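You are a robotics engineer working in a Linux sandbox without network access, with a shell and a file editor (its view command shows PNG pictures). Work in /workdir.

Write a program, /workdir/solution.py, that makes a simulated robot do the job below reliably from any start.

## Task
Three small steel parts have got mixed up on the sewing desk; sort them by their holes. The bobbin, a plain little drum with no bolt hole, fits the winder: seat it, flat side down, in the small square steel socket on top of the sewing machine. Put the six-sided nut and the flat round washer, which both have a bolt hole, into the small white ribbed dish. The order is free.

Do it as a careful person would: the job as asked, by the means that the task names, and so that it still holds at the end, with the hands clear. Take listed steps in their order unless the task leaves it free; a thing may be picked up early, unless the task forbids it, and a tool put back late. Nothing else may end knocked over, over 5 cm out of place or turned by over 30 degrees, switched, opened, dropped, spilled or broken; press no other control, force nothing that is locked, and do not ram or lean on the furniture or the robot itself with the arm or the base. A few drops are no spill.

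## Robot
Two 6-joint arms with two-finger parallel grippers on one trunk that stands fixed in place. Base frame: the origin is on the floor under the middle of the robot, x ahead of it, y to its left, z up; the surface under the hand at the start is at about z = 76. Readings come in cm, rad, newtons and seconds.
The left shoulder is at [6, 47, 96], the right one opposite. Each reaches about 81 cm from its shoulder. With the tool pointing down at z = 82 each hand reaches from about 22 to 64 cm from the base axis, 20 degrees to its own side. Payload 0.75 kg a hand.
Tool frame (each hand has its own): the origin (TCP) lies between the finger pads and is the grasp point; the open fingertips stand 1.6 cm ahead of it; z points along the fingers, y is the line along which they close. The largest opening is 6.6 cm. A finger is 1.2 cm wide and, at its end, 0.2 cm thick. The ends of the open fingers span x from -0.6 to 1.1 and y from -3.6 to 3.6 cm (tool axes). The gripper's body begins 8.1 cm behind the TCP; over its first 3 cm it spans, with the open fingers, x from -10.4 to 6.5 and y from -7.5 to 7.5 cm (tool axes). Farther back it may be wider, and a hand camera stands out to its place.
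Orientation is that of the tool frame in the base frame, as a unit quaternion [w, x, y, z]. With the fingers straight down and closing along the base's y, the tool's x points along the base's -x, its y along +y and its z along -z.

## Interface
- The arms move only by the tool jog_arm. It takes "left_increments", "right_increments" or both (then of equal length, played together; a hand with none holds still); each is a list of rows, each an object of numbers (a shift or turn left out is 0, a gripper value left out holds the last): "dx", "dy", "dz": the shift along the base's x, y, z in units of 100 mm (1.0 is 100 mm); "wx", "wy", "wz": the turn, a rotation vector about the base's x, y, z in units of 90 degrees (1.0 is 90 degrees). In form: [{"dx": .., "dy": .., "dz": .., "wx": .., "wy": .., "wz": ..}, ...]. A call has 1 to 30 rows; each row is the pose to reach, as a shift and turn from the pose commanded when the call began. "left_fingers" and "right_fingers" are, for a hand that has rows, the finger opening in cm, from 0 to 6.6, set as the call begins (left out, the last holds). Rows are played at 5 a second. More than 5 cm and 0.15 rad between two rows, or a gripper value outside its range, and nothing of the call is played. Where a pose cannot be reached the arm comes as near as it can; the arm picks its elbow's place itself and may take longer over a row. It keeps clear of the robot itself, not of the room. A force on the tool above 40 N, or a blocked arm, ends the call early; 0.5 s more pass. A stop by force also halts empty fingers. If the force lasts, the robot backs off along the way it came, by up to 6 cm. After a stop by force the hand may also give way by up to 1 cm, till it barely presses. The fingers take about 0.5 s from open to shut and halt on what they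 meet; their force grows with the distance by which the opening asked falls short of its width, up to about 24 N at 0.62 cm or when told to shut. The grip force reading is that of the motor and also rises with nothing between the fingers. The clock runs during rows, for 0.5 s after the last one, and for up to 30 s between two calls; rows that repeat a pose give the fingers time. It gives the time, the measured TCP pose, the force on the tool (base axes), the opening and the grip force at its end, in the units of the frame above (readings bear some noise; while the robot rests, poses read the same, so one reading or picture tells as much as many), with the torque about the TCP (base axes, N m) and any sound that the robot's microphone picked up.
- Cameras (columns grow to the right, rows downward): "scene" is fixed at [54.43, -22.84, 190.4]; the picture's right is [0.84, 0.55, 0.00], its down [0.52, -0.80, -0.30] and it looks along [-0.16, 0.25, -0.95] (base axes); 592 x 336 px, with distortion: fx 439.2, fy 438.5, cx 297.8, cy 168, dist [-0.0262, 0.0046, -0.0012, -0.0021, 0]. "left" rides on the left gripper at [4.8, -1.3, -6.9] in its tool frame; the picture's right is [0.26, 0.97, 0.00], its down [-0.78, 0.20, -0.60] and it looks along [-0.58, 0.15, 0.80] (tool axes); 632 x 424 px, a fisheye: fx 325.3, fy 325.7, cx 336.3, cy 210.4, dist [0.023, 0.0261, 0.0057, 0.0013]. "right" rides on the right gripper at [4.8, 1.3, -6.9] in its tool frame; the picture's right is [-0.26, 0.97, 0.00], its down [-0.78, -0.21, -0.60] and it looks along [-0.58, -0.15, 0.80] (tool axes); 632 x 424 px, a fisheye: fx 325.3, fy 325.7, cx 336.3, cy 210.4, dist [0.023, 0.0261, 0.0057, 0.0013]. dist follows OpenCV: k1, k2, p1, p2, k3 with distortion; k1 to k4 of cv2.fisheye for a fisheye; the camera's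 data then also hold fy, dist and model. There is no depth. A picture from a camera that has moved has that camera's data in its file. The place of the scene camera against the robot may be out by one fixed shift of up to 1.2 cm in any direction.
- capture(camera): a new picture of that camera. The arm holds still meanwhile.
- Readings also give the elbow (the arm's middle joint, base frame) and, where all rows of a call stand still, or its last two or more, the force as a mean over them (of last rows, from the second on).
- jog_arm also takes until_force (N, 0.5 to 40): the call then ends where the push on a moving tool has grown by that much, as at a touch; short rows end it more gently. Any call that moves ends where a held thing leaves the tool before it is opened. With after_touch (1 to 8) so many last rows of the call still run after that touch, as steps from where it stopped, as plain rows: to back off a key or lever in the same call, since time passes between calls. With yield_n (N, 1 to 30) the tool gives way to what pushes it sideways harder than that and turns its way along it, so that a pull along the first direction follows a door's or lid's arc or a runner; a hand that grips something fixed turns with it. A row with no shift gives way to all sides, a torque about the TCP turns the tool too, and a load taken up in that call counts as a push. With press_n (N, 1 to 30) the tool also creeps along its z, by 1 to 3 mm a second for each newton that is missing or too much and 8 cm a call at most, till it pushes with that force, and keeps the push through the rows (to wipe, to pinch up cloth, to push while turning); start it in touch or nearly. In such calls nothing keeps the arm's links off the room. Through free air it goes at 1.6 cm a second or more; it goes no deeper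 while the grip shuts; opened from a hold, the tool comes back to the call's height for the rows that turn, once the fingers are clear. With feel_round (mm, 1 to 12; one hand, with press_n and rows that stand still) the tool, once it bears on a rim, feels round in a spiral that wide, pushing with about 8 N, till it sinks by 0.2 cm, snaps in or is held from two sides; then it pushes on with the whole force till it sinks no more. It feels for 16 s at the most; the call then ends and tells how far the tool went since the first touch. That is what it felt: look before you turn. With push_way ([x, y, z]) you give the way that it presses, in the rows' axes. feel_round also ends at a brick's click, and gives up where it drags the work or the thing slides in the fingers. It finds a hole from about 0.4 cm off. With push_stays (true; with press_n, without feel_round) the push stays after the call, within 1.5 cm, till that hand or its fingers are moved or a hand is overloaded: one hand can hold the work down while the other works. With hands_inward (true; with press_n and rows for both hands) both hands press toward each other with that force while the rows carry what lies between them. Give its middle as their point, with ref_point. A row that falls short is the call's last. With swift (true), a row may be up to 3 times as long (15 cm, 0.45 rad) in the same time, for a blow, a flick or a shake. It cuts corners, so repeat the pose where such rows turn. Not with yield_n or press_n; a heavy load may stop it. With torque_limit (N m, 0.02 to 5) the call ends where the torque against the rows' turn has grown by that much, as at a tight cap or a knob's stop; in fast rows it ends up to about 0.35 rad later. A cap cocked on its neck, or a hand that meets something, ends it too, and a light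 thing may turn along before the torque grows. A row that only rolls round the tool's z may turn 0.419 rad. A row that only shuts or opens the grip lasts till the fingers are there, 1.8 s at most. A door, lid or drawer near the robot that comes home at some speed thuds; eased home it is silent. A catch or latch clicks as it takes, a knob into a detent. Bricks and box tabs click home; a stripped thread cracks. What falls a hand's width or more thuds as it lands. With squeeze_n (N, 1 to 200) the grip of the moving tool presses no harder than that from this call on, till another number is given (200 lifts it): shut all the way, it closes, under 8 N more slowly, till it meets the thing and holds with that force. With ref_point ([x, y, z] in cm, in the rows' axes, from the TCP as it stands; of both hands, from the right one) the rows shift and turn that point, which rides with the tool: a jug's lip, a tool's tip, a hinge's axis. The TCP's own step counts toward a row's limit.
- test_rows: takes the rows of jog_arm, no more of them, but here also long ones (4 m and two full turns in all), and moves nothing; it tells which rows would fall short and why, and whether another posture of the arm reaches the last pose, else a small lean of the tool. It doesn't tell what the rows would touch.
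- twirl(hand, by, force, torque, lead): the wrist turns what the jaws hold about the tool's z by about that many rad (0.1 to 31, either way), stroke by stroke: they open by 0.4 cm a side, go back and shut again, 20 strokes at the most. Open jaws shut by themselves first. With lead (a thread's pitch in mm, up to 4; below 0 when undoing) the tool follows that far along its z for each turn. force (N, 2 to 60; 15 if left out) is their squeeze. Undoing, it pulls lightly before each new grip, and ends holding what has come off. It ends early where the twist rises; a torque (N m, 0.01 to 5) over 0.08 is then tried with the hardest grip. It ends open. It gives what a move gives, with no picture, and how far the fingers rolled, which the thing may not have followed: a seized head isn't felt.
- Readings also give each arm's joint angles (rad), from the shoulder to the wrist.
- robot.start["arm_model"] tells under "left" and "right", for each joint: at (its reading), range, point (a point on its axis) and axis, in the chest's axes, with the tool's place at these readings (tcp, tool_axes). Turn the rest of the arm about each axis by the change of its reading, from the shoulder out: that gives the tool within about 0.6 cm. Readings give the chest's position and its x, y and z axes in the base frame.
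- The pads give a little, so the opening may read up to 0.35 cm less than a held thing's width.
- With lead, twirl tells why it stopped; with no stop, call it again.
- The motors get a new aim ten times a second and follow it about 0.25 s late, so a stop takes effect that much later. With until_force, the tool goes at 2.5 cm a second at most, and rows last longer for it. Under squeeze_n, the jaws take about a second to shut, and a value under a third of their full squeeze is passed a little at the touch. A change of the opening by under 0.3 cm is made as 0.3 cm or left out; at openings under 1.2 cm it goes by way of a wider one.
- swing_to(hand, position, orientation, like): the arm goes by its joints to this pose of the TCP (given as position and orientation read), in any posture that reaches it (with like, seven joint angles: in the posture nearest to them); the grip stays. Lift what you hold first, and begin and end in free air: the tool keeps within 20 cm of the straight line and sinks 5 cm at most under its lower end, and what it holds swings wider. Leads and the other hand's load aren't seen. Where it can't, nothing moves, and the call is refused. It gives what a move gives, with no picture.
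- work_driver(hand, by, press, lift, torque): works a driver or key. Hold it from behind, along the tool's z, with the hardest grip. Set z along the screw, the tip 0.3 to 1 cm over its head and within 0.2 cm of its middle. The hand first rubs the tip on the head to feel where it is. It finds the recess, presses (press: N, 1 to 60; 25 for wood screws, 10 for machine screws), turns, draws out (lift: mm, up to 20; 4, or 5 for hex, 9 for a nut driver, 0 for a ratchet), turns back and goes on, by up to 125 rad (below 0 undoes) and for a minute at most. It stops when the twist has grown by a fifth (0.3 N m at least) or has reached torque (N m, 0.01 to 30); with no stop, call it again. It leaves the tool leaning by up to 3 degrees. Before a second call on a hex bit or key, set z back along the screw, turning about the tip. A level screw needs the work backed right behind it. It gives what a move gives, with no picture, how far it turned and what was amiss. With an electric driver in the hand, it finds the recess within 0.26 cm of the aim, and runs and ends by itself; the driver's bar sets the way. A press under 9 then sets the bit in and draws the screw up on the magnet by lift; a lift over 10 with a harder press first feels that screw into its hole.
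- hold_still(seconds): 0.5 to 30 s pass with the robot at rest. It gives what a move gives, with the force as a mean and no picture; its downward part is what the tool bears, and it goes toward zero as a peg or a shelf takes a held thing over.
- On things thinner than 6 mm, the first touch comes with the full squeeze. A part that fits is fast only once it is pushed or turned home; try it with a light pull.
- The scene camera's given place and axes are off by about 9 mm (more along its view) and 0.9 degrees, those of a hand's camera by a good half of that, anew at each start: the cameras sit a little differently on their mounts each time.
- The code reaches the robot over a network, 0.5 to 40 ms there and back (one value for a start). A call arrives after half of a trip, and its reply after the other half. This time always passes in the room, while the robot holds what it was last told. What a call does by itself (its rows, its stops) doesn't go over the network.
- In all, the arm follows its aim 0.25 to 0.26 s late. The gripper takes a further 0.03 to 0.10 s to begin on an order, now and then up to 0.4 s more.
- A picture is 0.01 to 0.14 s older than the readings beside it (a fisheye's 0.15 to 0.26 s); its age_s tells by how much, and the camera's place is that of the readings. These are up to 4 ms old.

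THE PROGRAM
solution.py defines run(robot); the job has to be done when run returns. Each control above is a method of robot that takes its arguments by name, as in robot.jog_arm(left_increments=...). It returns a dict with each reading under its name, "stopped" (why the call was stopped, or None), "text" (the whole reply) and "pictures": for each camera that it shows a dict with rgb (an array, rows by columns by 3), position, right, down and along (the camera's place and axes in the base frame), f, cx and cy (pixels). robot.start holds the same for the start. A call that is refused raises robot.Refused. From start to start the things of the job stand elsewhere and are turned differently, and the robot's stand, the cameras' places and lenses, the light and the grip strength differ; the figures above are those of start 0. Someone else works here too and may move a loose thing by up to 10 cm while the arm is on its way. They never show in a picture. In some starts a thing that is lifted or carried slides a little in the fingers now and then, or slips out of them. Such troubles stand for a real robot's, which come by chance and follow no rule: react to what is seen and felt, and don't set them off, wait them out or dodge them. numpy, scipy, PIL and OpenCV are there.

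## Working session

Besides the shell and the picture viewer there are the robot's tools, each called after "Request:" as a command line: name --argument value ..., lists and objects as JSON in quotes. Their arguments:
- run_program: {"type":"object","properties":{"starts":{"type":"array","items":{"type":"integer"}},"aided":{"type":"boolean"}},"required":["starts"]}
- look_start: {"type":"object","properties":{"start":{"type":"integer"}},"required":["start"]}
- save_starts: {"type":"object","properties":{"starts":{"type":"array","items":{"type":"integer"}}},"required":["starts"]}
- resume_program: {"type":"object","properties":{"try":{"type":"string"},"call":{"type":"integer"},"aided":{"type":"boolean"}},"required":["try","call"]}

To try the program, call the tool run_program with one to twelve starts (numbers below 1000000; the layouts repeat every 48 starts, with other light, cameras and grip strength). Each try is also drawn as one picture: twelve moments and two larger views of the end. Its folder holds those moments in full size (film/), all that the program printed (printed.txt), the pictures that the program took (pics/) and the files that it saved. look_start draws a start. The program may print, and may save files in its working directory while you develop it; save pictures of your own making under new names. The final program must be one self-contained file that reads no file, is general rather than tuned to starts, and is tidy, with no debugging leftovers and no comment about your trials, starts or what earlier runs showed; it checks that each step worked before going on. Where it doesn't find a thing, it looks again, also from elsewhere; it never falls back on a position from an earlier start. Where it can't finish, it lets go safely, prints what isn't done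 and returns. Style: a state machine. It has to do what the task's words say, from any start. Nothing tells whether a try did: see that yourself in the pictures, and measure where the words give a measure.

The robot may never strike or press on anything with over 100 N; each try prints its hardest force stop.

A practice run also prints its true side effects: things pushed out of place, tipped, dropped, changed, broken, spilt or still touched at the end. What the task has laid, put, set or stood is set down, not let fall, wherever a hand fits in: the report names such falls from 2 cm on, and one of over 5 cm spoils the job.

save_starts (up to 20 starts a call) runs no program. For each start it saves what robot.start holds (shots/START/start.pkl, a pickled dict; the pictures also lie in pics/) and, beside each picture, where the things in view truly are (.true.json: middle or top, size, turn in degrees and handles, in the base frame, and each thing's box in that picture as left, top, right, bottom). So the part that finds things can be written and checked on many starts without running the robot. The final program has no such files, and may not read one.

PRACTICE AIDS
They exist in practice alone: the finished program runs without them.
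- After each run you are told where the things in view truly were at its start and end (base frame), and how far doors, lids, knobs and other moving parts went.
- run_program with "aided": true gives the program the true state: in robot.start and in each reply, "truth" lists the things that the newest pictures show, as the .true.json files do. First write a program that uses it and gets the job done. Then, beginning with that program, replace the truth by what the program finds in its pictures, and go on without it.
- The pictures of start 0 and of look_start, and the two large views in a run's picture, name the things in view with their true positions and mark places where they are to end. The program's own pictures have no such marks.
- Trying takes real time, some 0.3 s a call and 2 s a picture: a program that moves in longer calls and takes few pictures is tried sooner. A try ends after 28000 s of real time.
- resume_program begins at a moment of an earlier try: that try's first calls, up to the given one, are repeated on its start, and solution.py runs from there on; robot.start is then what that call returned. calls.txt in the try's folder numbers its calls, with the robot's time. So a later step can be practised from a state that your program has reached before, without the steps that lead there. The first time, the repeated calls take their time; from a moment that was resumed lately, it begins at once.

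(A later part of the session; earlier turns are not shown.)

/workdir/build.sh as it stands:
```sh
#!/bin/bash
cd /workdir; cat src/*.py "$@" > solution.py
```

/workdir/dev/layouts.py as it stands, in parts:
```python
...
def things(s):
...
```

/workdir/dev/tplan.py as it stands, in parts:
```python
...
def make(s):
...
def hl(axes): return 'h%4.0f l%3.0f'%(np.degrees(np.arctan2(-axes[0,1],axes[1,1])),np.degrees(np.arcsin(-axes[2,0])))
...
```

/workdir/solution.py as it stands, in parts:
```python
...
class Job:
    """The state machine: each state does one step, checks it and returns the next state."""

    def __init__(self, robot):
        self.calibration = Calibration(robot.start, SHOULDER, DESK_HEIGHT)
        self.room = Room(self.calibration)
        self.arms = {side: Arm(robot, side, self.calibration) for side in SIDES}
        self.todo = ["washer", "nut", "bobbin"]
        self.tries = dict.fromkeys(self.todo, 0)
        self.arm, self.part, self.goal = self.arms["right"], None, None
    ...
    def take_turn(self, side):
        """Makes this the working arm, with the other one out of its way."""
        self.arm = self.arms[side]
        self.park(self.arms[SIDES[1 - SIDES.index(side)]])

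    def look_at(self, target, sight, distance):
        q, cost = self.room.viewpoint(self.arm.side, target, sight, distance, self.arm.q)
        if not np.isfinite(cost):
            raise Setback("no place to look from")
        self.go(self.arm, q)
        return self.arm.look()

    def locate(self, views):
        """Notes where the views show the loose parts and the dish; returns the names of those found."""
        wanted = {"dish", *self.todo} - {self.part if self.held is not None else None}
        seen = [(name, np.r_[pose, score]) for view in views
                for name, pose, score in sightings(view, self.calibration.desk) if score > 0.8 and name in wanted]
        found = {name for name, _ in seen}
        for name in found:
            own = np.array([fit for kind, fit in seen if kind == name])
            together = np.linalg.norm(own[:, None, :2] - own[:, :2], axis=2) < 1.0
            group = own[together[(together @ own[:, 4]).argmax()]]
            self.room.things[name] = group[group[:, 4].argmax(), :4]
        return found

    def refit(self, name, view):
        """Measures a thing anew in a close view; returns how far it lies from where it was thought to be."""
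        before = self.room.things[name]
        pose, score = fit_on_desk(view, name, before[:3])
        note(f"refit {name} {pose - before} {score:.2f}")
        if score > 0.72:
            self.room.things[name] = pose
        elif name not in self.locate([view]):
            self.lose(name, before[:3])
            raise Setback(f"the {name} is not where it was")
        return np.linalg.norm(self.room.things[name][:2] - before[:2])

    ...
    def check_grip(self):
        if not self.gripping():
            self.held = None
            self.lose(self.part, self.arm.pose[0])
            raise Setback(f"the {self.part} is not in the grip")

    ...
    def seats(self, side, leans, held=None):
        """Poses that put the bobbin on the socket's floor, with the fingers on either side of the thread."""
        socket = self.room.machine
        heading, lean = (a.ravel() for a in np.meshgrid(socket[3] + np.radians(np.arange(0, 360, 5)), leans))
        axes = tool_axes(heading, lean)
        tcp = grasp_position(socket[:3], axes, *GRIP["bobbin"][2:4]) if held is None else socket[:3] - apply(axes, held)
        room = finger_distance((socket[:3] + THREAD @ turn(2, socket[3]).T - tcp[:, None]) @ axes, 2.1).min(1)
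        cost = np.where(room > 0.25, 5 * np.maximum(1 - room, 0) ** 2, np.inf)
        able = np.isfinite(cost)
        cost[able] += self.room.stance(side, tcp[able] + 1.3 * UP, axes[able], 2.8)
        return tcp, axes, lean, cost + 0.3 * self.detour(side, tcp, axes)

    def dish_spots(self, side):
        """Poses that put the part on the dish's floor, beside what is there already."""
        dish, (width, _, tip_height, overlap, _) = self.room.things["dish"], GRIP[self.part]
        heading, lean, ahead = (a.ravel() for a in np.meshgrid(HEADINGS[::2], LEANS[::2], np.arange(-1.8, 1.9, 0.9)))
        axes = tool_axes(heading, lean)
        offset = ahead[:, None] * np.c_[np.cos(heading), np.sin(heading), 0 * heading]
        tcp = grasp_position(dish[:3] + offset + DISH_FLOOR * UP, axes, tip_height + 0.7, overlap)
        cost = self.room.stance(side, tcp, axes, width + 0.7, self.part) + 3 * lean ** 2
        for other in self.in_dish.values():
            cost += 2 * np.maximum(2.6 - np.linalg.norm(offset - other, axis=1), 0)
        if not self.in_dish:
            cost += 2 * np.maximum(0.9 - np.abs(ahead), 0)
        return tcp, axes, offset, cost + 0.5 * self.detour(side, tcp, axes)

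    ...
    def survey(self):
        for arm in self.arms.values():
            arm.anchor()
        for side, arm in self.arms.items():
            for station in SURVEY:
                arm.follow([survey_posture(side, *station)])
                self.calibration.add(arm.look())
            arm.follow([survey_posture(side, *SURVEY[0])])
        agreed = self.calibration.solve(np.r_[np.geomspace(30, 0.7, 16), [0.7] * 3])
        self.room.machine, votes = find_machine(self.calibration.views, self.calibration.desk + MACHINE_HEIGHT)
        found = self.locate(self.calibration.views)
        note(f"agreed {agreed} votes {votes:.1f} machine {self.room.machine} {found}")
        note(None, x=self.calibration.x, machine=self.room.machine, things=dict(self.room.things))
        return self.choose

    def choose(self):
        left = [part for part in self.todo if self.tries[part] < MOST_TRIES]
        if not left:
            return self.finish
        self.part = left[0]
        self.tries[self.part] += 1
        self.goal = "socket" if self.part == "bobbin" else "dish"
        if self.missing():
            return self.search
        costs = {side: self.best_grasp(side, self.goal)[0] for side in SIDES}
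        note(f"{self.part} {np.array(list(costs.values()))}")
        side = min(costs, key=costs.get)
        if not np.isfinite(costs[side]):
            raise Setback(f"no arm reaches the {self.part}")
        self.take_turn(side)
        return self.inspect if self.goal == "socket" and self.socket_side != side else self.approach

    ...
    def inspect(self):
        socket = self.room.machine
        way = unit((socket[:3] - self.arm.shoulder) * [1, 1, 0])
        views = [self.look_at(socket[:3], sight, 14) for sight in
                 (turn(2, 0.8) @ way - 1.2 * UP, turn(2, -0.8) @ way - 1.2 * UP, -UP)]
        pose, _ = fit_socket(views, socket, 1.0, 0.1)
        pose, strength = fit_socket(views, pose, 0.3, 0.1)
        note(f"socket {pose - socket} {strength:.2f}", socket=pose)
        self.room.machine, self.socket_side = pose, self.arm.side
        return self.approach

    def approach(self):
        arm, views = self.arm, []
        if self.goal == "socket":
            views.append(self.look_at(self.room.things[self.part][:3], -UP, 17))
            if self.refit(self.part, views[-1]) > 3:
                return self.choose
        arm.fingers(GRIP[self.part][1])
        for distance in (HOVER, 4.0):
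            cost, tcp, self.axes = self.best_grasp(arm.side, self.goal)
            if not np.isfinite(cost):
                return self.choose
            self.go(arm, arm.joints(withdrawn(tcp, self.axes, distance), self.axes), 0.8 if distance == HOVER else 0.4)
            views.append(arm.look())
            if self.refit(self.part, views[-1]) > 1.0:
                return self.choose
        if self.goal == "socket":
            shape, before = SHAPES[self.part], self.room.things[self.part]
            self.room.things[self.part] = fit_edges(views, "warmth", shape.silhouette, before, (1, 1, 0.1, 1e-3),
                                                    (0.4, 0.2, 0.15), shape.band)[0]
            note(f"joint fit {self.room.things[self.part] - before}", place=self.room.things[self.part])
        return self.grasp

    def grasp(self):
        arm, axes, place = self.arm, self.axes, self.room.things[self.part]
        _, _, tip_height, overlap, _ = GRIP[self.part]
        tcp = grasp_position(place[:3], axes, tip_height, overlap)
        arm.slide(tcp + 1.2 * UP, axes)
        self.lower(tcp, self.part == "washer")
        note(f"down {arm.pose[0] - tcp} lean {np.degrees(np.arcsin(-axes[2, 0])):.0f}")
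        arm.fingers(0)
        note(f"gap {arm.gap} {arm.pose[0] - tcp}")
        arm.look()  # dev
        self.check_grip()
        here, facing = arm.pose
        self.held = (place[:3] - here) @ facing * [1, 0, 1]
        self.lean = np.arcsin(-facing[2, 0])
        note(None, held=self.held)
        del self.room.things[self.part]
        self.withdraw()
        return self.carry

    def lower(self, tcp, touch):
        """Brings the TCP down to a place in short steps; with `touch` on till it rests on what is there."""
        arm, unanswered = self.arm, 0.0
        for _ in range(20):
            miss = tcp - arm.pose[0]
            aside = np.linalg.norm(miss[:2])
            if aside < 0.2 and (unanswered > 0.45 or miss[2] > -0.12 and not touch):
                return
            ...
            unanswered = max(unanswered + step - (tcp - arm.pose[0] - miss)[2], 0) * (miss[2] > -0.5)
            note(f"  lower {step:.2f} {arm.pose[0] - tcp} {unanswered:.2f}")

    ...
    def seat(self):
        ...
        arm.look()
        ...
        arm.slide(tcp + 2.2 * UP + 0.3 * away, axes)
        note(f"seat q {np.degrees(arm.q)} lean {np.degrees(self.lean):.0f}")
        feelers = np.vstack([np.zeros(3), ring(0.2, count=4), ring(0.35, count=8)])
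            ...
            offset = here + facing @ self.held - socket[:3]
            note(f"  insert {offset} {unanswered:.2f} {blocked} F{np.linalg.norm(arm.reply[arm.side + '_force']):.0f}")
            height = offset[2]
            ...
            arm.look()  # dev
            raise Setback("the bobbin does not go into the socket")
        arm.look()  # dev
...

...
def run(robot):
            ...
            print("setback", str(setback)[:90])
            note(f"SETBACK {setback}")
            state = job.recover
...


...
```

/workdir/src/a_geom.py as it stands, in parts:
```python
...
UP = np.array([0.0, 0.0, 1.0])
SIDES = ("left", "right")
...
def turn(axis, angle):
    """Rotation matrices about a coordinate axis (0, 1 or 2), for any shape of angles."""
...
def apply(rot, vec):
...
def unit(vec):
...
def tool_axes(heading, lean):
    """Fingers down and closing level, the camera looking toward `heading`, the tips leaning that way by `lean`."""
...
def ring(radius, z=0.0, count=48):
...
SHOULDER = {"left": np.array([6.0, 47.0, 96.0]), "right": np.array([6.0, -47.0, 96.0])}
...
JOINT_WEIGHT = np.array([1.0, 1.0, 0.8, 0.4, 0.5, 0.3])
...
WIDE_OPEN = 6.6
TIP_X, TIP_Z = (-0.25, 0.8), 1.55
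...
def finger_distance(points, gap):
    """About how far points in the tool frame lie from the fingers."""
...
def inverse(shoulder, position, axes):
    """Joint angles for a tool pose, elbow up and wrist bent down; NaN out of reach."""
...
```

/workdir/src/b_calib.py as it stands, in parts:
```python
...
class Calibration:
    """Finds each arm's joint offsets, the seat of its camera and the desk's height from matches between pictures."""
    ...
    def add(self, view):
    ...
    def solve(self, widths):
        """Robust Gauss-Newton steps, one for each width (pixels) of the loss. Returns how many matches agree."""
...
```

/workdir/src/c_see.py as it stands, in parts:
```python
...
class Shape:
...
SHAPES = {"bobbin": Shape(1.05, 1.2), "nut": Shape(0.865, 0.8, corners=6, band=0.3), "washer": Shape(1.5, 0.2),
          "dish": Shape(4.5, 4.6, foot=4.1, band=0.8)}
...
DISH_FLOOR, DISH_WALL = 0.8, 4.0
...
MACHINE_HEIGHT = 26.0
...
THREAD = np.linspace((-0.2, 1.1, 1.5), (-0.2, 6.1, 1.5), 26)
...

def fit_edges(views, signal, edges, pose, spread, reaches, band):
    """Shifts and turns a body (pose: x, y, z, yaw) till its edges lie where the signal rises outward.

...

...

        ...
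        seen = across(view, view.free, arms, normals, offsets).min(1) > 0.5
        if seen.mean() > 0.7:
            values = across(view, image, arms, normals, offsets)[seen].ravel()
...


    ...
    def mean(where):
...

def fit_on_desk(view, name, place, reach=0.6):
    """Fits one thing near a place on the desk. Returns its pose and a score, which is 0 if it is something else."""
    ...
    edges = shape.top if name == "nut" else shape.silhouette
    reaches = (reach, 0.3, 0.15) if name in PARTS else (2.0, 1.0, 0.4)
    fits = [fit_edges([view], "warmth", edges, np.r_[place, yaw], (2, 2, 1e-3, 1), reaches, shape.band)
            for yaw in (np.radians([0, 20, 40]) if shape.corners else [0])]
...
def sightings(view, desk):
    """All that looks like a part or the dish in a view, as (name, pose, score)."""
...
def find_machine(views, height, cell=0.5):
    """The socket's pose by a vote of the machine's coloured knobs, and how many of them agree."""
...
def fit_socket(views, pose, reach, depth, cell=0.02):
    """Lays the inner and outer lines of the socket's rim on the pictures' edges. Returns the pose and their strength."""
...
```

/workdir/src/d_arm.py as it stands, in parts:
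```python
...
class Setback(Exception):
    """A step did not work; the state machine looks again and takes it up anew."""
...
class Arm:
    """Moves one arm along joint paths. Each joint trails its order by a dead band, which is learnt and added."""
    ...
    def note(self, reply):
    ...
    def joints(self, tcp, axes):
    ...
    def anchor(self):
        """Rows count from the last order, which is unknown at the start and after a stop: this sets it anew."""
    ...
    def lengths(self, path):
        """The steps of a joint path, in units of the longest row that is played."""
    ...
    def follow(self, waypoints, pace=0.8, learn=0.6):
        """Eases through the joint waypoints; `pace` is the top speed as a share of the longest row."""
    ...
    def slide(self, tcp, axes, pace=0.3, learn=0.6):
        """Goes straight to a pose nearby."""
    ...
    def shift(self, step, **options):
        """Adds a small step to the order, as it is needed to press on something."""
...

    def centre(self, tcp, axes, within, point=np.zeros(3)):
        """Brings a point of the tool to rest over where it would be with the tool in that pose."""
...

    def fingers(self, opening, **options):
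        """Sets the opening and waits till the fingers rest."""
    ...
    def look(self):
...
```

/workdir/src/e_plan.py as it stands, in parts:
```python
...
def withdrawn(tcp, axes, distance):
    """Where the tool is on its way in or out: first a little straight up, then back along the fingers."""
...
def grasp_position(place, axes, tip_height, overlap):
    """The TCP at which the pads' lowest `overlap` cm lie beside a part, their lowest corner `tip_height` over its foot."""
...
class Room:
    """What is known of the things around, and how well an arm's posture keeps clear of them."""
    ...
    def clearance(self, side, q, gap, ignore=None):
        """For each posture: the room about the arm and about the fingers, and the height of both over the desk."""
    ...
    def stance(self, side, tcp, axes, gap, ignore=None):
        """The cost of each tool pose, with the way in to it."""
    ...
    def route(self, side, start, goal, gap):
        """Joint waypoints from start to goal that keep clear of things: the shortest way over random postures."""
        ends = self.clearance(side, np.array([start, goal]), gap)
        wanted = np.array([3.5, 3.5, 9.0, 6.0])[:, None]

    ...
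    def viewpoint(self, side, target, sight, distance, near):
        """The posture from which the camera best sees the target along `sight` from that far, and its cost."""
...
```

View /workdir/pics/m0.png

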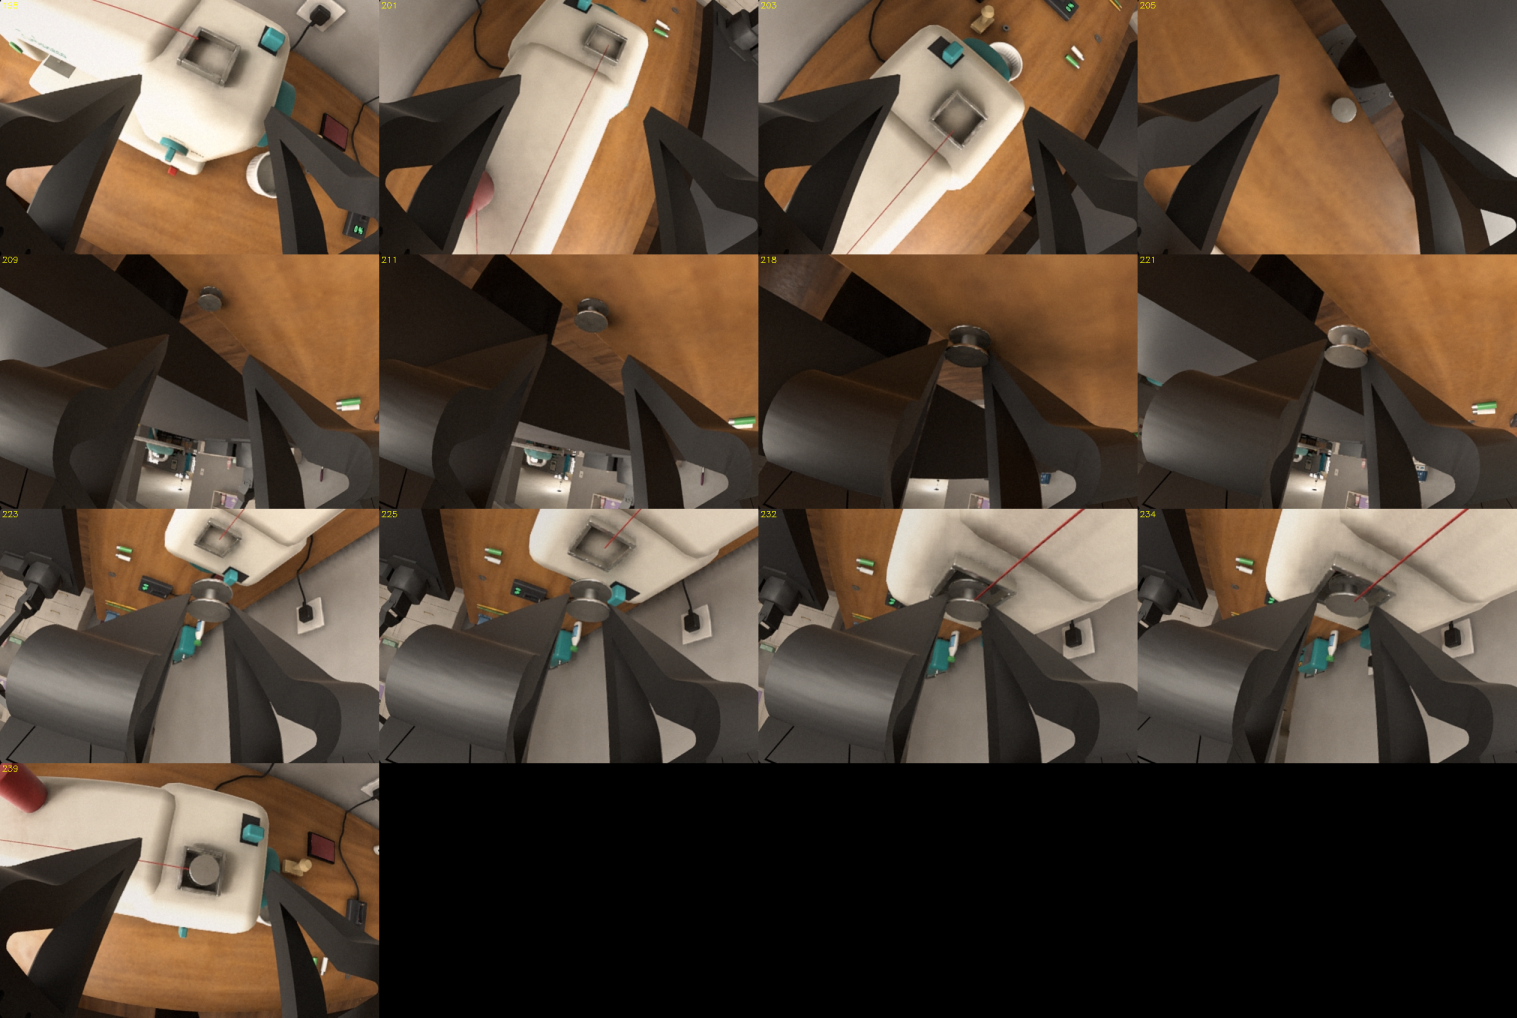

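```bash
cd /workdir && cp -r src src_015 && python - <<'E'
import re
def sub(f,a,b,n=1):
    s=open(f).read();assert s.count(a)>=1,(f,a);open(f,'w').write(s.replace(a,b) if n==0 else s.replace(a,b,n))
f='src/c_see.py'
sub(f,'def fit_edges(views, signal, edges, pose, spread, reaches, band):','def fit_edges(views, signal, edges, pose, spread, reaches, band, least_seen=0.7):')
sub(f,'if seen.mean() > 0.7:','if seen.mean() > least_seen:')
sub(f,'def fit_on_desk(view, name, place, reach=0.6):','def fit_on_desk(view, name, place, least_seen=0.7):')
sub(f,'reaches = (reach, 0.3, 0.15) if','reaches = (0.6, 0.3, 0.15) if')
sub(f,'(2, 2, 1e-3, 1), reaches, shape.band)','(2, 2, 1e-3, 1), reaches, shape.band, least_seen)')
f='src/e_plan.py'
sub(f,'wanted = np.array([3.5, 3.5, 9.0, 6.0])[:, None]','wanted = np.array([3.5, 3.5, 9.0, 8.0])[:, None]')
f='src/d_arm.py'
s=open(f).read();i=s.index('    def centre(');j=s.index('    def fingers(');open(f,'w').write(s[:i]+s[j:])
E
cat > src/f_job.py <<'E'


# ---------------------------------------------------------------- the job

DESK_HEIGHT = 76.0
HOVER = 9.0
MOST_TRIES = 8
# Views over the desk for the right arm: bearing, distance from the shoulder, height, lean, way of the lean, roll.
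SURVEY = ((0, 24, 116, 0, 0, 0), (28, 22, 114, -8, 0, 0), (66, 30, 114, -8, 0, 0), (58, 36, 115, 15, -70, -20),
          (50, 38, 114, 0, 0, 60), (52, 54, 114, 35, 0, 155), (24, 48, 114, 25, 0, 155), (35, 34, 115, 18, 75, 40))
# Per part: width in the grip, opening to come down with, height of the fingertips, overlap of the pads, cost of a lean.
GRIP = {"bobbin": (2.1, 4.0, 0.4, 0.8, 2.0), "nut": (1.9, 3.6, 0.1, 0.55, 4.0), "washer": (3.0, 4.6, 0.0, 0.12, 14.0)}
HEADINGS = np.radians(np.arange(0, 360, 10))
LEANS = np.radians(np.arange(-30, 46, 5))


def survey_posture(side, bearing, distance, height, lean, way, roll):
    mirror = 1 if side == "right" else -1
    bearing, way, roll = np.radians([bearing, way, roll]) * mirror
    axes = turn(2, bearing + way) @ turn(1, -np.radians(lean)) @ turn(2, -way) @ tool_axes(0, 0) @ turn(2, roll)
    tcp = SHOULDER[side] * [1, 1, 0] + turn(2, bearing) @ [distance, 0, height]
    return inverse(SHOULDER[side], tcp, axes)


def lean_of(axes):
    return np.arcsin(-axes[..., 2, 0])


class Job:
    """The state machine: each state does one step, checks it and returns the next state."""

    def __init__(self, robot):
        self.calibration = Calibration(robot.start, SHOULDER, DESK_HEIGHT)
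        self.room = Room(self.calibration)
        self.arms = {side: Arm(robot, side, self.calibration) for side in SIDES}
        self.todo = ["washer", "nut", "bobbin"]
        self.tries = dict.fromkeys(self.todo, 0)
        self.arm, self.part, self.goal = self.arms["right"], None, None
        self.tcp = self.axes = self.held = self.lean = self.socket_side = None
        self.in_dish, self.last_seen = {}, {}

    # ------------------------------------------------------------ helpers

    def go(self, arm, q, pace=0.8):
        arm.follow(self.room.route(arm.side, arm.q, q, arm.gap), pace)

    def park(self, arm):
        home = survey_posture(arm.side, *SURVEY[0])
        if np.abs(arm.q - home).max() > 0.1:
            self.go(arm, home)

    def take_turn(self, side):
        """Makes this the working arm, with the other one out of its way."""
        self.park(self.arms[SIDES[1 - SIDES.index(side)]])
        self.arm = self.arms[side]

    def look_at(self, target, sight, distance):
        q, cost = self.room.viewpoint(self.arm.side, target, sight, distance, self.arm.q)
        if not np.isfinite(cost):
            raise Setback("no place to look from")
        self.go(self.arm, q)
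        return self.arm.look()

    def locate(self, views):
        """Notes where the views show the loose parts and the dish; returns the names of those found."""
        wanted = {"dish", *self.todo} - {self.part if self.held is not None else None}
        seen = [(name, np.r_[pose, score]) for view in views
                for name, pose, score in sightings(view, self.calibration.desk) if score > 0.8 and name in wanted]
        found = {name for name, _ in seen}
        for name in found:
            own = np.array([fit for kind, fit in seen if kind == name])
            together = np.linalg.norm(own[:, None, :2] - own[:, :2], axis=2) < 1.0
            group = own[together[(together @ own[:, 4]).argmax()]]
            self.room.things[name] = group[group[:, 4].argmax(), :4]
        return found

    def refit(self, name, view):
        """Measures a thing anew in a close view; returns how far it lies from where it was thought to be."""
        before = self.room.things[name]
        pose, score = fit_on_desk(view, name, before[:3], 0.3 if name == "dish" else 0.6)
        note(f"refit {name} {pose - before} {score:.2f}")
        if score > 0.7:
            self.room.things[name] = pose
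        elif name not in self.locate([view]):
            self.lose(name, before[:3])
            raise Setback(f"the {name} is not where it was")
        return np.linalg.norm(self.room.things[name][:2] - before[:2])

    def lose(self, name, place):
        self.room.things.pop(name, None)
        self.last_seen[name] = np.r_[place[:2], self.calibration.desk]

    def gripping(self):
        return -0.6 < self.arm.gap - GRIP[self.part][0] < 0.35

    def check_grip(self):
        if not self.gripping():
            raise Setback(f"the {self.part} is not in the grip")

    def withdraw(self, distance=HOVER):
        tcp, axes = self.arm.pose
        self.arm.slide(withdrawn(tcp, axes, 1.2), axes, learn=0)
        self.arm.slide(withdrawn(tcp, axes, distance), axes, 0.5)

    def release(self):
        self.check_grip()
        self.arm.fingers(GRIP[self.part][0] + 0.7)
        self.held = None
        self.arm.look()  # dev
        self.withdraw()
        self.arm.fingers(WIDE_OPEN)

    def lower(self, tcp, touch):
        """Brings the TCP down to a place in short steps; with `touch` on till it rests on what is there."""
        arm, unanswered = self.arm, 0.0
        for _ in range(20):
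            miss = tcp - arm.pose[0]
            aside = np.linalg.norm(miss[:2])
            if aside < 0.2 and (unanswered > 0.7 or miss[2] > -0.12 and not touch):
                return
            step = np.clip(-miss[2] - (0.6 if aside > 0.15 else 0), 0.3 * (touch and aside < 0.15), 0.5)
            step *= unanswered < 0.8
            arm.shift(np.r_[0.8 * miss[:2], -step])
            unanswered = max(unanswered + step - (tcp - arm.pose[0] - miss)[2], 0) * (miss[2] > -0.5)
            note(f"  lower {step:.2f} {arm.pose[0] - tcp} {unanswered:.2f}")

    # ------------------------------------------------------------ choosing poses

    def grasps(self, side):
        """Poses to take the part with: TCP, axes and cost."""
        _, opening, tip_height, overlap, lean_cost = GRIP[self.part]
        heading, lean = (a.ravel() for a in np.meshgrid(HEADINGS, LEANS))
        axes = tool_axes(heading, lean)
        tcp = grasp_position(self.room.things[self.part][:3], axes, tip_height, overlap)
        return tcp, axes, self.room.stance(side, tcp, axes, opening, self.part) + lean_cost * lean ** 2

    def seats(self, side):
        """Poses that put the bobbin on the socket's floor, with the fingers on either side of the thread."""
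        socket, leans = self.room.machine, LEANS if self.held is None else [self.lean]
        heading, lean = (a.ravel() for a in np.meshgrid(socket[3] + np.radians(np.arange(0, 360, 5)), leans))
        axes = tool_axes(heading, lean)
        tcp = (grasp_position(socket[:3], axes, *GRIP["bobbin"][2:4]) if self.held is None
               else socket[:3] - apply(axes, self.held))
        room = finger_distance((socket[:3] + THREAD @ turn(2, socket[3]).T - tcp[:, None]) @ axes, 2.1).min(1)
        cost = np.where(room > 0.25, 5 * np.maximum(1 - room, 0) ** 2, np.inf)
        able = np.isfinite(cost)
        cost[able] += self.room.stance(side, tcp[able] + 1.3 * UP, axes[able], 2.8)
        return tcp, axes, cost

    def dish_spots(self, side):
        """Poses that put the part on the dish's floor, beside what is there already."""
        dish, (width, _, tip_height, overlap, _) = self.room.things["dish"], GRIP[self.part]
        heading, lean, ahead = (a.ravel() for a in np.meshgrid(HEADINGS[::2], LEANS[::2], np.arange(-1.8, 1.9, 0.9)))
        axes = tool_axes(heading, lean)
        offset = ahead[:, None] * np.c_[np.cos(heading), np.sin(heading), 0 * heading]
        tcp = grasp_position(dish[:3] + offset + DISH_FLOOR * UP, axes, tip_height + 0.7, overlap)
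        cost = self.room.stance(side, tcp, axes, width + 0.7, self.part) + 3 * lean ** 2
        for other in self.in_dish.values():
            cost += 2 * np.maximum(2.6 - np.linalg.norm(offset - other, axis=1), 0)
        if not self.in_dish:
            cost += 2 * np.maximum(0.9 - np.abs(ahead), 0)
        return tcp, axes, cost

    def onward(self, side, q, lean):
        """Poses at the goal, and the cost of each for a part taken in each of the postures q."""
        tcp, axes, cost = {"socket": self.seats, "dish": self.dish_spots}[self.goal](side)
        tcp, axes, cost = (a[np.isfinite(cost)] for a in (tcp, axes, cost))
        travel = np.linalg.norm((self.calibration.joints(side, tcp, axes) - q[:, None]) * JOINT_WEIGHT, axis=2)
        tilt = np.abs(lean_of(axes) - lean[:, None])
        return tcp, axes, cost + 1.5 * travel + (np.where(tilt < 0.01, 0, np.inf) if self.part == "bobbin" else 3 * tilt ** 2)

    def best_grasp(self, side):
        """The best grasp from which this arm can also bring the part to the goal: cost, TCP and axes."""
        tcp, axes, cost = self.grasps(side)
        q, able = self.calibration.joints(side, tcp, axes), np.isfinite(cost)
        cost[able] += (self.onward(side, q[able], lean_of(axes[able]))[2].min(1, initial=np.inf)
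                       + np.linalg.norm((q[able] - self.arms[side].q) * JOINT_WEIGHT, axis=1))
        best = cost.argmin()
        return cost[best], tcp[best], axes[best]

    # ------------------------------------------------------------ states

    def survey(self):
        for arm in self.arms.values():
            arm.anchor()
        for side, arm in self.arms.items():
            for station in SURVEY:
                arm.follow([survey_posture(side, *station)])
                self.calibration.add(arm.look())
            arm.follow([survey_posture(side, *SURVEY[0])])
        agreed = self.calibration.solve(np.r_[np.geomspace(30, 0.7, 16), [0.7] * 3])
        self.room.machine, votes = find_machine(self.calibration.views, self.calibration.desk + MACHINE_HEIGHT)
        found = self.locate(self.calibration.views)
        note(f"agreed {agreed} votes {votes:.1f} machine {self.room.machine} {found}")
        note(None, x=self.calibration.x, machine=self.room.machine, things=dict(self.room.things))
        return self.choose

    def choose(self):
        left = [part for part in self.todo if self.tries[part] < MOST_TRIES]
        if not left:
            return self.finish
        self.part = left[0]
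        self.tries[self.part] += 1
        self.goal = "socket" if self.part == "bobbin" else "dish"
        if self.missing():
            return self.search
        costs = {side: self.best_grasp(side)[0] for side in SIDES}
        note(f"{self.part} {np.array(list(costs.values()))}")
        side = min(costs, key=costs.get)
        if not np.isfinite(costs[side]):
            raise Setback(f"no arm reaches the {self.part}")
        self.take_turn(side)
        return self.inspect if self.goal == "socket" and self.socket_side != side else self.approach

    def missing(self):
        return ({self.part if self.held is None else None, self.goal} & set(SHAPES)) - set(self.room.things)

    def search(self):
        name = min(self.missing())
        if name in self.last_seen:
            for distance in (24, 38):
                if name in self.locate([self.look_at(self.last_seen[name], -UP, distance)]):
                    return self.carry if self.held is not None else self.choose
        if self.held is not None:
            raise Setback(f"the {name} is not in sight")
        for side in SIDES:
            self.take_turn(side)
            for station in SURVEY:
                self.go(self.arm, survey_posture(side, *station))
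                if name in self.locate([self.arm.look()]):
                    return self.choose
        self.tries[self.part] = MOST_TRIES
        return self.choose

    def inspect(self):
        socket = self.room.machine
        way = unit((socket[:3] - self.arm.shoulder) * [1, 1, 0])
        views = [self.look_at(socket[:3], sight, 14) for sight in
                 (turn(2, 0.8) @ way - 1.2 * UP, turn(2, -0.8) @ way - 1.2 * UP, -UP)]
        pose, _ = fit_socket(views, socket, 1.0, 0.1)
        pose, strength = fit_socket(views, pose, 0.3, 0.1)
        note(f"socket {pose - socket} {strength:.2f}", socket=pose)
        self.room.machine, self.socket_side = pose, self.arm.side
        return self.approach

    def approach(self):
        arm, views = self.arm, []
        if self.goal == "socket":
            views.append(self.look_at(self.room.things[self.part][:3], -UP, 17))
            if self.refit(self.part, views[-1]) > 3:
                return self.choose
        arm.fingers(GRIP[self.part][1])
        for distance in (HOVER, 4.0):
            cost, tcp, self.axes = self.best_grasp(arm.side)
            if not np.isfinite(cost):
                return self.choose
            self.go(arm, arm.joints(withdrawn(tcp, self.axes, distance), self.axes), 0.8 if distance == HOVER else 0.4)
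            views.append(arm.look())
            if self.refit(self.part, views[-1]) > 1.0:
                return self.choose
        if self.goal == "socket":
            shape, before = SHAPES[self.part], self.room.things[self.part]
            self.room.things[self.part] = fit_edges(views, "warmth", shape.silhouette, before, (1, 1, 0.1, 1e-3),
                                                    (0.4, 0.2, 0.15), shape.band)[0]
            note(f"joint fit {self.room.things[self.part] - before}", place=self.room.things[self.part])
        return self.grasp

    def grasp(self):
        arm, axes, place = self.arm, self.axes, self.room.things[self.part]
        _, _, tip_height, overlap, _ = GRIP[self.part]
        tcp = grasp_position(place[:3], axes, tip_height, overlap)
        arm.slide(tcp + 1.2 * UP, axes)
        self.lower(tcp, self.part == "washer")
        note(f"down {arm.pose[0] - tcp} lean {np.degrees(lean_of(axes)):.0f}")
        arm.fingers(0)
        note(f"gap {arm.gap} {arm.pose[0] - tcp}")
        arm.look()  # dev
        here, facing = arm.pose
        self.held, self.lean = (place[:3] - here) @ facing * [1, 0, 1], lean_of(facing)
        note(None, held=self.held)
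        self.lose(self.part, place)
        self.check_grip()
        return self.carry

    def carry(self):
        arm = self.arm
        tcp, axes, cost = self.onward(arm.side, arm.q[None], np.array([self.lean]))
        if not np.isfinite(cost).any():
            raise Setback(f"the {self.goal} is out of reach")
        self.tcp, self.axes = tcp[cost.argmin()], axes[cost.argmin()]
        here, facing = arm.pose
        low = np.clip(self.calibration.desk + HOVER + TIP_Z - here[2], 0, HOVER)
        out = [arm.joints(withdrawn(here, facing, share * low), facing) for share in (0.13, 0.4, 0.7, 1)]
        into = [arm.joints(withdrawn(self.tcp, self.axes, distance), self.axes)
                for distance in ((6.0,) if self.goal == "dish" else (HOVER, 6.0, 4.0))]
        arm.follow([*out, *self.room.route(arm.side, out[-1], into[0], arm.gap), *into[1:]])
        self.check_grip()
        return {"socket": self.seat, "dish": self.deliver}[self.goal]

    def deliver(self):
        arm, before = self.arm, self.room.things["dish"]
        if self.refit("dish", arm.look()) > 1.0:
            return self.carry
        tcp = self.tcp + self.room.things["dish"][:3] - before[:3]
        arm.slide(tcp, self.axes, 0.4)
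        note(f"at {arm.pose[0] - tcp} lean {np.degrees(lean_of(self.axes)):.0f}")
        if self.refit("dish", arm.look()) > 1.5:
            return self.carry
        here, facing = arm.pose
        self.in_dish[self.part] = (here + facing @ self.held - self.room.things["dish"][:3]) * [1, 1, 0]
        self.release()
        self.look_at(self.room.things["dish"][:3] + DISH_FLOOR * UP, -UP, 18)
        self.todo.remove(self.part)
        return self.choose

    def seat(self):
        arm, socket, tcp, axes = self.arm, self.room.machine, self.tcp, self.axes
        away = turn(2, socket[3]) @ [0, -1, 0]
        arm.look()
        arm.slide(tcp + 2.2 * UP + 0.3 * away, axes)
        arm.look()  # dev
        note(f"seat q {np.degrees(arm.q)} lean {np.degrees(self.lean):.0f}")
        feelers = np.vstack([np.zeros(3), ring(0.2, count=4), ring(0.35, count=8)])
        unanswered, blocked = 0.0, 0
        for _ in range(50):
            self.check_grip()
            here, facing = arm.pose
            offset = here + facing @ self.held - socket[:3]
            note(f"  insert {offset} {unanswered:.2f} {blocked} F{np.linalg.norm(arm.reply[arm.side + '_force']):.0f}")
            height = offset[2]
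            if height < 0.36:
                break
            aim = away * (0.3 if height > 1.35 else 0.07) + turn(2, socket[3]) @ feelers[blocked // 2 % len(feelers)]
            miss = (aim - offset)[:2]
            aside = np.linalg.norm(miss)
            step = np.clip(height - (0.15 if aside < 0.1 or height < 0.5 else 0.85 if aside < 0.25 else 1.8), 0, 0.4)
            step *= unanswered < 0.6
            arm.shift(np.r_[0.8 * miss, -step])
            unanswered = max(unanswered + step - (here - arm.pose[0])[2], 0) * (height < 1.0 or blocked > 0)
            blocked += unanswered > 0.55 and aside < 0.12
        else:
            arm.look()  # dev
            raise Setback("the bobbin does not go into the socket")
        arm.look()  # dev
        self.release()
        self.look_at(socket[:3], -UP, 14)
        self.todo.remove(self.part)
        return self.choose

    def recover(self):
        arm = self.arm
        if self.held is not None and not self.gripping():
            self.held = None
            self.lose(self.part, arm.pose[0])
        _, fingers, _, height = self.room.clearance(arm.side, arm.q[None], arm.gap)[:, 0]
        if self.held is None and arm.gap < 3:
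            arm.fingers(3)
        if min(fingers, height) < 3:
            self.withdraw(6)
        if self.held is None:
            arm.fingers(WIDE_OPEN)
            return self.choose
        self.tries[self.part] += 1
        if self.tries[self.part] > MOST_TRIES:
            return None
        return self.search if self.missing() else self.carry

    def finish(self):
        for arm in self.arms.values():
            self.park(arm)


def run(robot):
    job = Job(robot)
    state = job.survey
    for _ in range(200):
        note(None, state=state.__name__)
        try:
            state = state()
        except Setback as setback:
            note(f"SETBACK {setback}")
            state = job.recover
        if not state:
            break
    if job.todo:
        print("Not done:", ", ".join(job.todo))
E
python - <<'E'
f='/workdir/src/e_plan.py'
s=open(f).read()
s=s.replace('''        ends = self.clearance(side, np.array([start, goal]), gap)
''','''        if not np.isfinite([start, goal]).all():
            raise Setback(f"a pose is out of the {side} arm's reach")
        ends = self.clearance(side, np.array([start, goal]), gap)
''')
open(f,'w').write(s)
E
cat dev/tplan.py
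```

```text
from lib import *
from layouts import things
def note(*a,**k): pass
class Fake:
    def __init__(s,n): s.start=pickle.load(open(f'/workdir/shots/{n}/start.pkl','rb'))
def make(s):
    T=things(s);job=Job(Fake(s));c=lambda n:np.array(T[n][0].get('centre') or T[n][0].get('top'))
    job.room.machine=np.r_[c('bobbin winder seat'),np.radians(T['bobbin winder seat'][0]['yaw']+90)]
    for n,m in {'bobbin':'bobbin','nut':'hex nut','washer':'flat washer','dish':'ramekin'}.items(): job.room.things[n]=np.r_[c(m)[:2],76,np.radians(T[m][0]['yaw']+30)]
    for side,a in job.arms.items(): a.q=survey_posture(side,*SURVEY[0])
    return job
def hl(axes): return 'h%4.0f l%3.0f'%(np.degrees(np.arctan2(-axes[0,1],axes[1,1])),np.degrees(np.arcsin(-axes[2,0])))
if __name__=='__main__':
  for s in map(int,sys.argv[1:]) if sys.argv[1:] else range(48):
    job=make(s);o='%2d'%s;t=time.time()
    for part in ('washer','nut','bobbin'):
        job.part=part;B={side:job.best_grasp(side,'socket' if part=='bobbin' else 'dish') for side in SIDES};side=min(B,key=lambda k:B[k][0]);c,tcp,axes=B[side]
        o+=' | %s %s %4.1f %s'%(part[0],side[0],c,hl(axes))
        if not np.isfinite(c): continue
        q=job.calibration.joints(side,withdrawn(tcp,axes,HOVER),axes)
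        try:
            n1=len(job.room.route(side,job.arms[side].q,q,4));del job.room.things[part]
            if part=='bobbin': t2,a2,_,c2=job.seats(side,[np.arcsin(-axes[2,0])])
            else: t2,a2,off,c2=job.dish_spots(side);job.in_dish[part]=off[c2.argmin()]
            k=c2.argmin();n2=len(job.room.route(side,q,job.calibration.joints(side,withdrawn(t2[k],a2[k],HOVER),a2[k]),2))
            o+=' > %4.1f %s r%d%d q%.1f,%.1f'%(c2[k],hl(a2[k]),n1,n2,job.calibration.joints(side,tcp,axes)[2],job.calibration.joints(side,t2[k],a2[k])[2])
        except Setback as e: o+=' '+str(e)
    print(o,'sep %.1f'%np.linalg.norm(np.subtract(*job.in_dish.values())) if len(job.in_dish)==2 else '','%.0fs'%(time.time()-t),flush=True)
```

```bash
cd /workdir/dev && python - <<'E'
s=open('tplan.py').read()
i=s.index("if __name__")
s=s[:i]+'''if __name__=='__main__':
  for s in map(int,sys.argv[1:]) if sys.argv[1:] else range(48):
    job=make(s);o='%2d'%s;t=time.time()
    for part in ('washer','nut','bobbin'):
        job.part=part;job.goal='socket' if part=='bobbin' else 'dish';B={side:job.best_grasp(side) for side in SIDES};side=min(B,key=lambda k:B[k][0]);c,tcp,axes=B[side]
        o+=' | %s %s %4.1f %s'%(part[0],side[0],c,hl(axes))
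        if not np.isfinite(c): continue
        q=job.calibration.joints(side,withdrawn(tcp,axes,HOVER),axes)
        try:
            n1=len(job.room.route(side,job.arms[side].q,q,4));del job.room.things[part]
            t2,a2,c2=job.onward(side,job.calibration.joints(side,tcp,axes)[None],lean_of(axes)[None]);k=c2.argmin()
            if part!='bobbin': job.in_dish[part]=(t2[k]+a2[k]@[.27,0,1.5]-job.room.things['dish'][:3])*[1,1,0]
            r=np.vstack([q,job.room.route(side,q,job.calibration.joints(side,withdrawn(t2[k],a2[k],HOVER),a2[k]),2)])
            a=job.arms[side];n=a.lengths(np.vstack([np.linspace(x,y,6) for x,y in zip(r,r[1:])])).sum()/.8/5
            o+=' > %s r%d%d %.1fs'%(hl(a2[k]),n1,len(r)-1,n)
        except Setback as e: o+=' '+str(e)
    print(o,'sep %.1f'%np.linalg.norm(np.subtract(*job.in_dish.values())) if len(job.in_dish)==2 else '','%.0fs'%(time.time()-t),flush=True)
'''
open('tplan.py','w').write(s)
E
python tplan.py 0 1 2 3 5 7 15 23 39 40 2>&1 | tail -12; cd ..; ./build.sh dev/rec.py
```

```text
 0 | w r 10.2 h-150 l-20 > h 180 l-10 r11 1.1s | n r  6.2 h -80 l-15 > h -60 l-20 r13 1.9s | b l  7.0 h -90 l 40 > h -75 l 40 r22 3.1s sep 2.7 3s
 1 | w r  7.4 h -20 l -5 > h-100 l-10 r11 2.7s | n r  5.6 h 110 l -5 > h 120 l-20 r11 1.2s | b l  6.4 h-140 l 40 > h -75 l 40 r22 3.4s sep 2.9 4s
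 2 | w r  7.0 h  -0 l -5 > h -60 l-10 r11 2.0s | n r  7.6 h-140 l-20 > h 160 l-20 r11 2.1s | b l  4.7 h -30 l 30 > h -75 l 30 r22 4.3s sep 2.9 4s
 3 | w r  7.1 h -70 l -0 > h-100 l-10 r11 1.1s | n r  6.4 h  90 l-10 > h 160 l-20 r11 2.4s | b l  4.1 h-130 l 30 > h -75 l 30 r22 2.9s sep 2.4 4s
 5 | w r  7.8 h  -0 l-10 > h -80 l-10 r11 2.7s | n r  6.3 h 150 l  5 > h 160 l-20 r12 1.3s | b l  5.3 h-160 l 30 > h -70 l 30 r22 3.4s sep 2.7 4s
 7 | w r  8.6 h -20 l -5 > h-100 l-10 r11 3.1s | n r  8.5 h 180 l  5 > h-160 l-20 r11 1.3s | b l  7.1 h -30 l 40 > h -75 l 40 r22 5.2s sep 1.7 4s
15 | w r  6.6 h -10 l -0 > h -20 l-10 r11 0.7s | n r 12.2 h-140 l-30 > h 140 l-20 r12 2.9s | b l 10.4 h -80 l 45 > h -65 l 45 r12 3.5s sep 3.1 3s
23 | w r 12.2 h -30 l -5 > h-100 l-20 r11 2.4s | n r 12.3 h -70 l-15 > h-100 l-30 r12 1.7s | b l  4.9 h  50 l 30 > h -75 l 30 r22 6.4s sep 1.7 3s
39 | w r  8.2 h 130 l -0 > h 180 l-10 r11 2.0s | n r  7.5 h -30 l-10 > h-100 l-20 r11 2.4s | b l  9.9 h-130 l 45 > h -65 l 45 r23 3.8s sep 2.1 3s
40 | w r  6.8 h  50 l -5 > h  60 l-10 r22 1.8s | n r  8.5 h 150 l-25 > h -60 l-20 r22 7.2s | b r  4.3 h 130 l-20 > h-125 l-20 r22 9.0s sep 2.7 5s
```

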